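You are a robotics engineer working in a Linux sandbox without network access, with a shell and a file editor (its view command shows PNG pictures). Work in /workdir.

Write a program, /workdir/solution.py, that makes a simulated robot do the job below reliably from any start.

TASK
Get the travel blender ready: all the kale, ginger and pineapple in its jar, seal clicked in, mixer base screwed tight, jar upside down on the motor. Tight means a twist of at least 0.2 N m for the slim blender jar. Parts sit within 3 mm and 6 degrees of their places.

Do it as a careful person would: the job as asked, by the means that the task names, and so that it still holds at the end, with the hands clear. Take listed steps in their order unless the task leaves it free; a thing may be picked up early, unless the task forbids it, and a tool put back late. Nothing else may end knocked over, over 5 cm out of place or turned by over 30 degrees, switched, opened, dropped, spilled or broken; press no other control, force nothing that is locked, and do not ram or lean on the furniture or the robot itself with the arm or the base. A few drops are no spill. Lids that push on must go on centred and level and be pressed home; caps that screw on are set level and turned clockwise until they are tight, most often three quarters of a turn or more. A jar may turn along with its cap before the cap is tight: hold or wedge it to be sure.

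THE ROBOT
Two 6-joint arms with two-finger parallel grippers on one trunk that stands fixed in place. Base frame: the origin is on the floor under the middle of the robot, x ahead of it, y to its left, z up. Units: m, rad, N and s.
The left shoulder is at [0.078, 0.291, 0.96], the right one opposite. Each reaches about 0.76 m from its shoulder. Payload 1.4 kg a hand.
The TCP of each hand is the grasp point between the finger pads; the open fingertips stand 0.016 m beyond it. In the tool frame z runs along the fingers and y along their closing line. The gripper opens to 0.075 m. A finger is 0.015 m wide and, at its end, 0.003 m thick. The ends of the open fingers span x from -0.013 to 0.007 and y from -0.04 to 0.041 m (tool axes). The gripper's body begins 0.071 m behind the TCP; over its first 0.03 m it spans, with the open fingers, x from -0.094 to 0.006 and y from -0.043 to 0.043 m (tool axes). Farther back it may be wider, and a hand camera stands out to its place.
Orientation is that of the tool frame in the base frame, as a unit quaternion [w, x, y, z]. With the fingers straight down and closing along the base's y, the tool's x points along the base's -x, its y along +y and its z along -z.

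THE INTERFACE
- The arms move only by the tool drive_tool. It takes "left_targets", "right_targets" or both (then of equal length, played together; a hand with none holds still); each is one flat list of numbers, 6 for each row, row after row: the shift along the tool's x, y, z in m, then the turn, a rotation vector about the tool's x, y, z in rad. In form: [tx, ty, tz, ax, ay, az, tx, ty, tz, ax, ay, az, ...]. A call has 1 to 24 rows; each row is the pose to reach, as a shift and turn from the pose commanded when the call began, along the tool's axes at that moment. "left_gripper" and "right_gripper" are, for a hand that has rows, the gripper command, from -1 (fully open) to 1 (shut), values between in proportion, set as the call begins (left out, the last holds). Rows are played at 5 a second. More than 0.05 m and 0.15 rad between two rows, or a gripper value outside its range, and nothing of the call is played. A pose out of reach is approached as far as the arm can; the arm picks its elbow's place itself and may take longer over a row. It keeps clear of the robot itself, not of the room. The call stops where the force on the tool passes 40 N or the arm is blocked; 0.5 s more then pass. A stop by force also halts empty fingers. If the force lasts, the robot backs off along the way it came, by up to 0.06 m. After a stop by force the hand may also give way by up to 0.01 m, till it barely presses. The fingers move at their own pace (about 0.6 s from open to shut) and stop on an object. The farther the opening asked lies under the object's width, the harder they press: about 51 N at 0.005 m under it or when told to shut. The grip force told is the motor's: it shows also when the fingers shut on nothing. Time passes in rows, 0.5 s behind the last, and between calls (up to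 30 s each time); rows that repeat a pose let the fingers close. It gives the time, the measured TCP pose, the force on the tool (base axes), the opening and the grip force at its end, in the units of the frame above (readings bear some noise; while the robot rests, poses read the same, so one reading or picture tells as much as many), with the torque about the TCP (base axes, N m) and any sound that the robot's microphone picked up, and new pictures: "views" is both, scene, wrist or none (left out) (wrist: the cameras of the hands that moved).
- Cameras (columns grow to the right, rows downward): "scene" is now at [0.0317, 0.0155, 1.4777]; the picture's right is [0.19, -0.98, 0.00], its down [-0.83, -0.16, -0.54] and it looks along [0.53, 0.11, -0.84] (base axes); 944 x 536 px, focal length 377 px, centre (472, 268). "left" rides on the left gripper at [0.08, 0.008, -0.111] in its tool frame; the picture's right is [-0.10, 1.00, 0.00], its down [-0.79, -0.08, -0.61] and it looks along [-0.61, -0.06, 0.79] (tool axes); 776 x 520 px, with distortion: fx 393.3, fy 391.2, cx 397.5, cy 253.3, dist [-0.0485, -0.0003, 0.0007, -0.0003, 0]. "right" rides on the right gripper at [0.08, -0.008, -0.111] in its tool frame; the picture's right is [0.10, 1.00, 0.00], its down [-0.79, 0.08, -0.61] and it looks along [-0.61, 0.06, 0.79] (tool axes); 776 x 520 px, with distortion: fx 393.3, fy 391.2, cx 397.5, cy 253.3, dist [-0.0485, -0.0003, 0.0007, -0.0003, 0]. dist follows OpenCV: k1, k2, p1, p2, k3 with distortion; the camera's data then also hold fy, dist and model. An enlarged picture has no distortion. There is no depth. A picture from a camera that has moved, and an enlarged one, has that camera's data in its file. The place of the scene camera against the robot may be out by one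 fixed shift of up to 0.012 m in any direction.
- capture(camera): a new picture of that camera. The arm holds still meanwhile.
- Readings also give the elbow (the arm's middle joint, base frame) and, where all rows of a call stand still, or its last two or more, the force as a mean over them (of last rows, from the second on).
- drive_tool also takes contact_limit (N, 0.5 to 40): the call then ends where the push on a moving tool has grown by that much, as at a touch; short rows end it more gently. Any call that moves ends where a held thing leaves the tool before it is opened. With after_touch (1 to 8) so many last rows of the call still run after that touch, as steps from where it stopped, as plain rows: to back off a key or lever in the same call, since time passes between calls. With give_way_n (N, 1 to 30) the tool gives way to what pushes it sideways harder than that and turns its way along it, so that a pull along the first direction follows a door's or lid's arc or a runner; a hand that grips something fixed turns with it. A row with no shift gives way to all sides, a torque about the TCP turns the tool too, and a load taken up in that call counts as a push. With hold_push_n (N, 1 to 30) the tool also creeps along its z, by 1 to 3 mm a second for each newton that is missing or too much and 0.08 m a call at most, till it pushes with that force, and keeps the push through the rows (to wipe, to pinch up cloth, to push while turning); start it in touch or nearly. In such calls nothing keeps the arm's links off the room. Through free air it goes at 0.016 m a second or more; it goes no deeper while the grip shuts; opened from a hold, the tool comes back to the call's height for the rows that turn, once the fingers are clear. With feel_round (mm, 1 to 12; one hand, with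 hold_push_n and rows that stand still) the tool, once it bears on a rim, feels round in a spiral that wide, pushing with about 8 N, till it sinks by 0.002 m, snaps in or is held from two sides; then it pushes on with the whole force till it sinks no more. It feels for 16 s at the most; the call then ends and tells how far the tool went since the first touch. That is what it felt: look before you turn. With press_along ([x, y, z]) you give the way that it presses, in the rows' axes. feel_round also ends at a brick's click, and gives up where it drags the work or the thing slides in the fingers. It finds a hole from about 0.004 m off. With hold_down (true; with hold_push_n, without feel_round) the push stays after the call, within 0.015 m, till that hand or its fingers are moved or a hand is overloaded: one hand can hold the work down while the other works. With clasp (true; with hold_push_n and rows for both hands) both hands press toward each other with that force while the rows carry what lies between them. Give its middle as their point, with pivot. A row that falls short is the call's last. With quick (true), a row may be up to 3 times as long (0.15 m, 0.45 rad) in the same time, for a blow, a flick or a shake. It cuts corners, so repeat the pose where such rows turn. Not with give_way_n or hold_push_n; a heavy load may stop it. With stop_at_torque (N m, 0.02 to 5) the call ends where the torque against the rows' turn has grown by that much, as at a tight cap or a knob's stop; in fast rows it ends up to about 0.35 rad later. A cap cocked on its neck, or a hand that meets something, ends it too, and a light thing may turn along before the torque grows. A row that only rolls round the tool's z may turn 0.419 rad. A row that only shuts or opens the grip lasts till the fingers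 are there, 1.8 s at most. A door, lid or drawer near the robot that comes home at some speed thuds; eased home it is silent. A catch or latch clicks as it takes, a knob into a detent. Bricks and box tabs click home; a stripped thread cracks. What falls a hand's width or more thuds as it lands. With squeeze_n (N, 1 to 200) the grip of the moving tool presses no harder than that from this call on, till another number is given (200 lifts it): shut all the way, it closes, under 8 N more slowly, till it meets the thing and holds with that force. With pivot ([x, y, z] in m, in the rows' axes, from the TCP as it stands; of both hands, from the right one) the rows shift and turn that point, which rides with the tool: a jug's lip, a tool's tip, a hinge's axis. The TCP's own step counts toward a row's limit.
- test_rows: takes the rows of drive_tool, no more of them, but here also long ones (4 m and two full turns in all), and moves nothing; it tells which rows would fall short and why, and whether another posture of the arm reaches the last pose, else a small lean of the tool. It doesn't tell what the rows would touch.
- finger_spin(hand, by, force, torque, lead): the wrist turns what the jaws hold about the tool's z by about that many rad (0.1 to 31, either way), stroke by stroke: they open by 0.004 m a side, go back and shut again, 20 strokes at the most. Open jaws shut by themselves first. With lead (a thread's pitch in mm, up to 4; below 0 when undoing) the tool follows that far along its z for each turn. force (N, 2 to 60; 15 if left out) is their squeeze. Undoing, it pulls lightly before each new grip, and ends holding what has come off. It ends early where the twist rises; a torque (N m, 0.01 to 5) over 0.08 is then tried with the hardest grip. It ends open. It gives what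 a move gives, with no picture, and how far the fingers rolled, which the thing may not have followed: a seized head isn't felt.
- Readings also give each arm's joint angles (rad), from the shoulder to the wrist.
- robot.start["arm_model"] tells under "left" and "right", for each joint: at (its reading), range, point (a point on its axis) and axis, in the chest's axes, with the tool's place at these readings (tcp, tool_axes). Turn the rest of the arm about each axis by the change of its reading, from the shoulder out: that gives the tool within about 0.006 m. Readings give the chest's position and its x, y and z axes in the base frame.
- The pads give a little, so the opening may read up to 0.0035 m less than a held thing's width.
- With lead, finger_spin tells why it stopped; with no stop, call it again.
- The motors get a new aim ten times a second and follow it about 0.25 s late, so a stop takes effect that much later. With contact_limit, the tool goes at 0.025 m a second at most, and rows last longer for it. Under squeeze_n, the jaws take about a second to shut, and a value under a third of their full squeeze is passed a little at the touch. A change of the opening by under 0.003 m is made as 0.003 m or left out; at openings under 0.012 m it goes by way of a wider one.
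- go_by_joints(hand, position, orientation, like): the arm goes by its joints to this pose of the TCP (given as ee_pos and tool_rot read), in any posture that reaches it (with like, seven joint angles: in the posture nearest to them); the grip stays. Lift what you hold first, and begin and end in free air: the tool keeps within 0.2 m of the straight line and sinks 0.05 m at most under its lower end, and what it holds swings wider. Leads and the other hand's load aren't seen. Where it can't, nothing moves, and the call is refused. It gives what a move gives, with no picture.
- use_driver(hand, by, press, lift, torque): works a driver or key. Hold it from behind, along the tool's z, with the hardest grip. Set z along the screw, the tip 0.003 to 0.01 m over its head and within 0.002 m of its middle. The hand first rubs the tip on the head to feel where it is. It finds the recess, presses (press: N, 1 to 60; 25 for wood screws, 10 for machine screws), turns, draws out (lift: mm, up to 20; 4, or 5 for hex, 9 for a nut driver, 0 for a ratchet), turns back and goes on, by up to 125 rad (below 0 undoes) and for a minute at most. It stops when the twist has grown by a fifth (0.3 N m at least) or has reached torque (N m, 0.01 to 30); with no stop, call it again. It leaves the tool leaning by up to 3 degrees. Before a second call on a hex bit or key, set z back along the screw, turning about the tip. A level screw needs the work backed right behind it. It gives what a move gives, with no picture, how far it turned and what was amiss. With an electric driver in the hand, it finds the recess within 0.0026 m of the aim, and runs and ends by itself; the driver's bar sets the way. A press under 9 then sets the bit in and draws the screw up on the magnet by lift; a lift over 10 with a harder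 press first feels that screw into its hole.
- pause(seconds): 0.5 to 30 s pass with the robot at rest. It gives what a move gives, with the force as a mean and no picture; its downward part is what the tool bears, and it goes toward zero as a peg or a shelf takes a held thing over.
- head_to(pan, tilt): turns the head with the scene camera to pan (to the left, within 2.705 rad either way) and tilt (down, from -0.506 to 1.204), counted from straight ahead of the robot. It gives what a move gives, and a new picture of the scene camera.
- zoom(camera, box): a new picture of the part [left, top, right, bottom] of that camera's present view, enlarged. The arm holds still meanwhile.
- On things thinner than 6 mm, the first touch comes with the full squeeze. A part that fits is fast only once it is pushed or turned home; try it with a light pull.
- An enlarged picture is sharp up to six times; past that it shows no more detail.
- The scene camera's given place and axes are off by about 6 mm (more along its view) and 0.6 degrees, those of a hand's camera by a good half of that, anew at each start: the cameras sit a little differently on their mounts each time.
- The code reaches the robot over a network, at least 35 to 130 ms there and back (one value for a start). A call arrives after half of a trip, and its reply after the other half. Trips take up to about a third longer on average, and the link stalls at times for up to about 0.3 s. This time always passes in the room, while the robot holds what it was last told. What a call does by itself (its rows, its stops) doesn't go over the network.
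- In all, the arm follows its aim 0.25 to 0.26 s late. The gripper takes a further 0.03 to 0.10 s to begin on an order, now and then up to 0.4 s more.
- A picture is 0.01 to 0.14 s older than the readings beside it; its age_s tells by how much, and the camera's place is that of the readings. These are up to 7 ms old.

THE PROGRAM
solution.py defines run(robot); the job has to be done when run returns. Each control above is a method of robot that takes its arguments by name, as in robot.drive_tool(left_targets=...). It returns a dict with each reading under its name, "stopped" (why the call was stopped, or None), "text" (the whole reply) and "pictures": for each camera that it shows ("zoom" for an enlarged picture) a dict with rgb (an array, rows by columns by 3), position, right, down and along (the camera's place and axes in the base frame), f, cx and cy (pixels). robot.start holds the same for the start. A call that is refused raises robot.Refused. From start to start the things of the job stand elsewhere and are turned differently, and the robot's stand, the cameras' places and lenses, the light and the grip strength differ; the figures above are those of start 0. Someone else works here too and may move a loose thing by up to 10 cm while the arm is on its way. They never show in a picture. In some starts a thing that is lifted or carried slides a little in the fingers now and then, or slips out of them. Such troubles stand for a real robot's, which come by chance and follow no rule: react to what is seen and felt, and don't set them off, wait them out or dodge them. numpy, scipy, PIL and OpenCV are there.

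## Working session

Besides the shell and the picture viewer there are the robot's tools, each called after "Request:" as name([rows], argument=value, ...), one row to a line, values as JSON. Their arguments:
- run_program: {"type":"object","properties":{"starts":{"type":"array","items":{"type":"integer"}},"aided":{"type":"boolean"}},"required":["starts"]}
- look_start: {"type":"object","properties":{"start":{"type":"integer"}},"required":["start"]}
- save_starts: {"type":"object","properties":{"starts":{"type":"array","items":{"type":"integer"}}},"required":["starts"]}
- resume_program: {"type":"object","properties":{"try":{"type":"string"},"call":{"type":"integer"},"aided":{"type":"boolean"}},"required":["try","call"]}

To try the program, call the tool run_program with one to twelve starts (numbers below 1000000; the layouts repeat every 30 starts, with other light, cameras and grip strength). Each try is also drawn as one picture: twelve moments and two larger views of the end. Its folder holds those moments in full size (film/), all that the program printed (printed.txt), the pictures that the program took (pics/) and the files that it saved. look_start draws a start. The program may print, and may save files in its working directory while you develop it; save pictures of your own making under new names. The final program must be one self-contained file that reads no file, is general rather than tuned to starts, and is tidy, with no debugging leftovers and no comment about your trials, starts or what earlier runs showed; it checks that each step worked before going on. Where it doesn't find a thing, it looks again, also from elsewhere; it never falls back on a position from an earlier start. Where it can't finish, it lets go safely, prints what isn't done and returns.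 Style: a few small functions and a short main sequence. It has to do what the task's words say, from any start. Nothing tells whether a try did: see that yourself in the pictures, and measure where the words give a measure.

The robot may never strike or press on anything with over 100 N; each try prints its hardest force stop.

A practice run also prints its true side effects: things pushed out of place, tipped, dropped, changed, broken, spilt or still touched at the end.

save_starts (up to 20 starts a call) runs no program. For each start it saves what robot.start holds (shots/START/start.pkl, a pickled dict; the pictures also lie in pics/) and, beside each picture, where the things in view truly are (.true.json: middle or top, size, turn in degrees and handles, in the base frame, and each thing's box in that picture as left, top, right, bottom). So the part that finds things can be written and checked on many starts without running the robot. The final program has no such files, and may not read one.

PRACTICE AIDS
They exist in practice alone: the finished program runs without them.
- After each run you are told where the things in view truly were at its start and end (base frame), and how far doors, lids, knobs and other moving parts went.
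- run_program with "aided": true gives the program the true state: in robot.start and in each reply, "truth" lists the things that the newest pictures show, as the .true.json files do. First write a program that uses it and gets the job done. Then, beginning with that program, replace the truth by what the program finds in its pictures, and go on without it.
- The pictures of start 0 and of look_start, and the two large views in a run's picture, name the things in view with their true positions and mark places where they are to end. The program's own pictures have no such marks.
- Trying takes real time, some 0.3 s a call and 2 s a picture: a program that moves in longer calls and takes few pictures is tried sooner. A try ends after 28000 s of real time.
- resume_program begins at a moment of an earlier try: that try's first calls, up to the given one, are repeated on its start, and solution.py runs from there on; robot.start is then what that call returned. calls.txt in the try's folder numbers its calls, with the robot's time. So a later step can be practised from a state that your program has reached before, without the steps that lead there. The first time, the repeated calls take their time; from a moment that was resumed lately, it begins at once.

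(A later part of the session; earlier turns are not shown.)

Request:
resume_program(try="081_start1103", call=405, aided=true)

```text
start 1103: the program ran to its end; ended at 680 s after 44 calls; force stops 0; side effects: tb jar is still touched; picture: runs/082_start1103/film.png
truly, at the start (base frame, m): small mixer base middle [0.474, -0.094, 0.758], turned -157.0 degrees; pineapple cube middle [0.472, 0.092, 0.752], turned -92.0 degrees; pineapple cube middle [0.354, -0.014, 0.752], turned 161.0 degrees; pineapple cube middle [0.284, 0.056, 0.752], turned 123.0 degrees; ginger nub middle [0.39, -0.062, 0.751], turned 145.0 degrees; kale wad middle [0.262, 0.152, 0.752], turned -68.0 degrees; kale wad middle [0.408, 0.063, 0.752], turned 135.0 degrees; kale wad middle [0.432, 0.292, 0.752], turned 53.0 degrees; seal ring middle [0.565, 0.045, 0.757], turned -61.0 degrees; slim blender jar middle [0.656, 0.124, 0.817], turned 158.0 degrees; small chopping board middle [0.304, 0.255, 0.746], turned -45.0 degrees; travel blender motor middle [0.513, 0.173, 0.791], turned -45.0 degrees; drying rest middle [0.565, 0.045, 0.747], turned -61.0 degrees; ginger shot pack middle [0.209, 0.513, 0.758], turned 43.0 degrees
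truly, at the end (base frame, m): small mixer base middle [0.423, -0.009, 0.814], turned 52.0 degrees; pineapple cube middle [0.408, 0.014, 0.833], turned 94.0 degrees; pineapple cube middle [0.404, 0.046, 0.835], turned -38.0 degrees; pineapple cube middle [0.384, 0.112, 0.876], turned 63.0 degrees; ginger nub middle [0.392, 0.063, 0.851], turned -145.0 degrees; kale wad middle [0.407, 0.117, 0.879], turned -73.0 degrees; kale wad middle [0.422, 0.03, 0.821], turned -73.0 degrees; kale wad middle [0.413, 0.069, 0.843], turned 12.0 degrees; seal ring middle [0.423, -0.007, 0.815], turned 155.0 degrees; slim blender jar middle [0.407, 0.061, 0.853], turned 0.0 degrees; travel blender motor middle [0.513, 0.173, 0.791], turned -45.0 degrees; small chopping board middle [0.304, 0.255, 0.746], turned -45.0 degrees; drying rest middle [0.566, 0.042, 0.747], turned -60.0 degrees; leaflet middle [0.682, 0.421, 0.873], turned -51.0 degrees
truly, parts that move: green mailer right back ear turns from 90 (shut) to 0 (open) degrees: 0 at the start, 0 to 0 on the way, 0 at the end; green mailer right lid wing turns from 90 (shut) to 0 (open) degrees: 0 at the start, 0 to 0 on the way, 0 at the end
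start t=660.3 down [0.89 0.44 0.09] open 0.0588 ff 49.9 jar in tool [28.  4. 44.] axis [ 0.45 -0.02  0.89] None
pause t=664.0 down [0.89 0.44 0.09] open 0.0588 ff 49.5 jar in tool [29.  4. 44.] axis [ 0.46 -0.03  0.89] None
pause t=667.8 down [0.89 0.44 0.09] open 0.0588 ff 50.0 jar in tool [29.  3. 44.] axis [ 0.45 -0.01  0.89] None
jerk t=668.7 down [0.89 0.45 0.09] open 0.0588 ff 49.7 jar in tool [29.  3. 45.] axis [ 0.46 -0.02  0.89] None
jerk t=669.6 down [0.89 0.45 0.09] open 0.0588 ff 49.8 jar in tool [29.  4. 44.] axis [ 0.46 -0.01  0.89] None
jerk t=670.6 down [0.89 0.44 0.09] open 0.0588 ff 49.6 jar in tool [30.  4. 45.] axis [ 0.45 -0.02  0.89] None
jerk t=671.9 down [0.89 0.45 0.09] open 0.0588 ff 50.5 jar in tool [30.  3. 45.] axis [ 0.46 -0.02  0.89] None
jerk t=672.8 down [0.89 0.45 0.09] open 0.0588 ff 49.9 jar in tool [30.  2. 45.] axis [ 0.45 -0.01  0.89] None
jerk t=673.8 down [0.89 0.45 0.09] open 0.0588 ff 50.2 jar in tool [29.  3. 44.] axis [ 0.45 -0.02  0.89] None
jerk t=674.7 down [0.89 0.45 0.09] open 0.0588 ff 49.4 jar in tool [29.  4. 45.] axis [ 0.45 -0.02  0.89] None
jerk t=675.7 down [0.89 0.45 0.09] open 0.0588 ff 50.2 jar in tool [29.  3. 44.] axis [ 0.46 -0.02  0.89] None
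jerk t=676.6 down [0.89 0.45 0.09] open 0.0588 ff 49.5 jar in tool [29.  2. 45.] axis [ 0.46 -0.02  0.89] None
jerk t=677.6 down [0.89 0.45 0.1 ] open 0.0588 ff 49.7 jar in tool [29.  4. 44.] axis [ 0.45 -0.02  0.89] None
jerk t=678.5 down [0.89 0.45 0.09] open 0.0588 ff 50.1 jar in tool [30.  3. 44.] axis [ 0.46 -0.01  0.89] None
jerk t=679.5 down [0.89 0.45 0.09] open 0.0588 ff 49.8 jar in tool [31.  2. 45.] axis [ 0.46 -0.02  0.89] None
```

```bash
cd /workdir && cp dev/final_30of30.py solution.py && md5sum solution.py runs/079_start1020/solution.py runs/080_start1051/solution.py runs/081_start1109/solution.py && python3 -c "import solution; print(solution.run)" && grep -n -i -E "debug|trial|truth|open\(|pickle|\.load|imwrite|/workdir" solution.py; grep -h "" runs/079_*/printed.txt runs/080_*/printed.txt runs/081_*/printed.txt | sort | uniq -c; tail -32 solution.py
```

```text
47666a634929df39f64fd0bc45281fbd  solution.py
47666a634929df39f64fd0bc45281fbd  runs/079_start1020/solution.py
47666a634929df39f64fd0bc45281fbd  runs/080_start1051/solution.py
47666a634929df39f64fd0bc45281fbd  runs/081_start1109/solution.py
<function run at 0x7f67514b85e0>
417:        pack = ground[largest(view.sample("yellow", ground + 0.036 * UP) * inside * self.is_open(ground) > 1)]
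425:        self.bare = inside & (abs(box_distance(ground, *self.board)) > 0.012) & self.is_open(ground)
427:    def is_open(self, points):
441:        return points[self.is_open(points) & (box_distance(points - 0.1 * UP, *self.table) < -margin)]
      2 Trying again: the fingers did not close on the base.
      1 Trying again: the fingers did not close on the kale.
      1 Trying again: the left arm cannot reach.
      8 Trying again: the left hand lost its hold.
      5 Trying again: the right hand lost its hold.
      1 Trying again: there is no free way for the left arm.

# ---------------------------------------------------------------- the job

# A measurement that has nothing to go on counts as a failed step.
SETBACKS = Failed, ValueError, IndexError, cv2.error


def attempt(rig, step):
    """Does a step, beginning anew with free hands and a fresh look whenever something goes wrong."""
    for _ in range(8):
        try:
            if step is not calibrate:
                free_hands(rig)
                survey(rig)
            step(rig)
            return True
        except SETBACKS as failure:
            print(f"Trying again: {failure}.")
    return False


def run(robot):
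    rig = Rig(robot)
    steps = [(calibrate, "finding the table"), (fill_jar, "filling the jar"), (fit_seal, "clicking the seal in"),
             (screw_base, "screwing the base tight"), (mount, "setting the jar on the motor")]
    while steps and attempt(rig, steps[0][0]):
        steps.pop(0)
    if steps:
        print("Not done: " + ", ".join(name for _, name in steps) + ".")
        if rig.room:
            with suppress(*SETBACKS):
                free_hands(rig)
```

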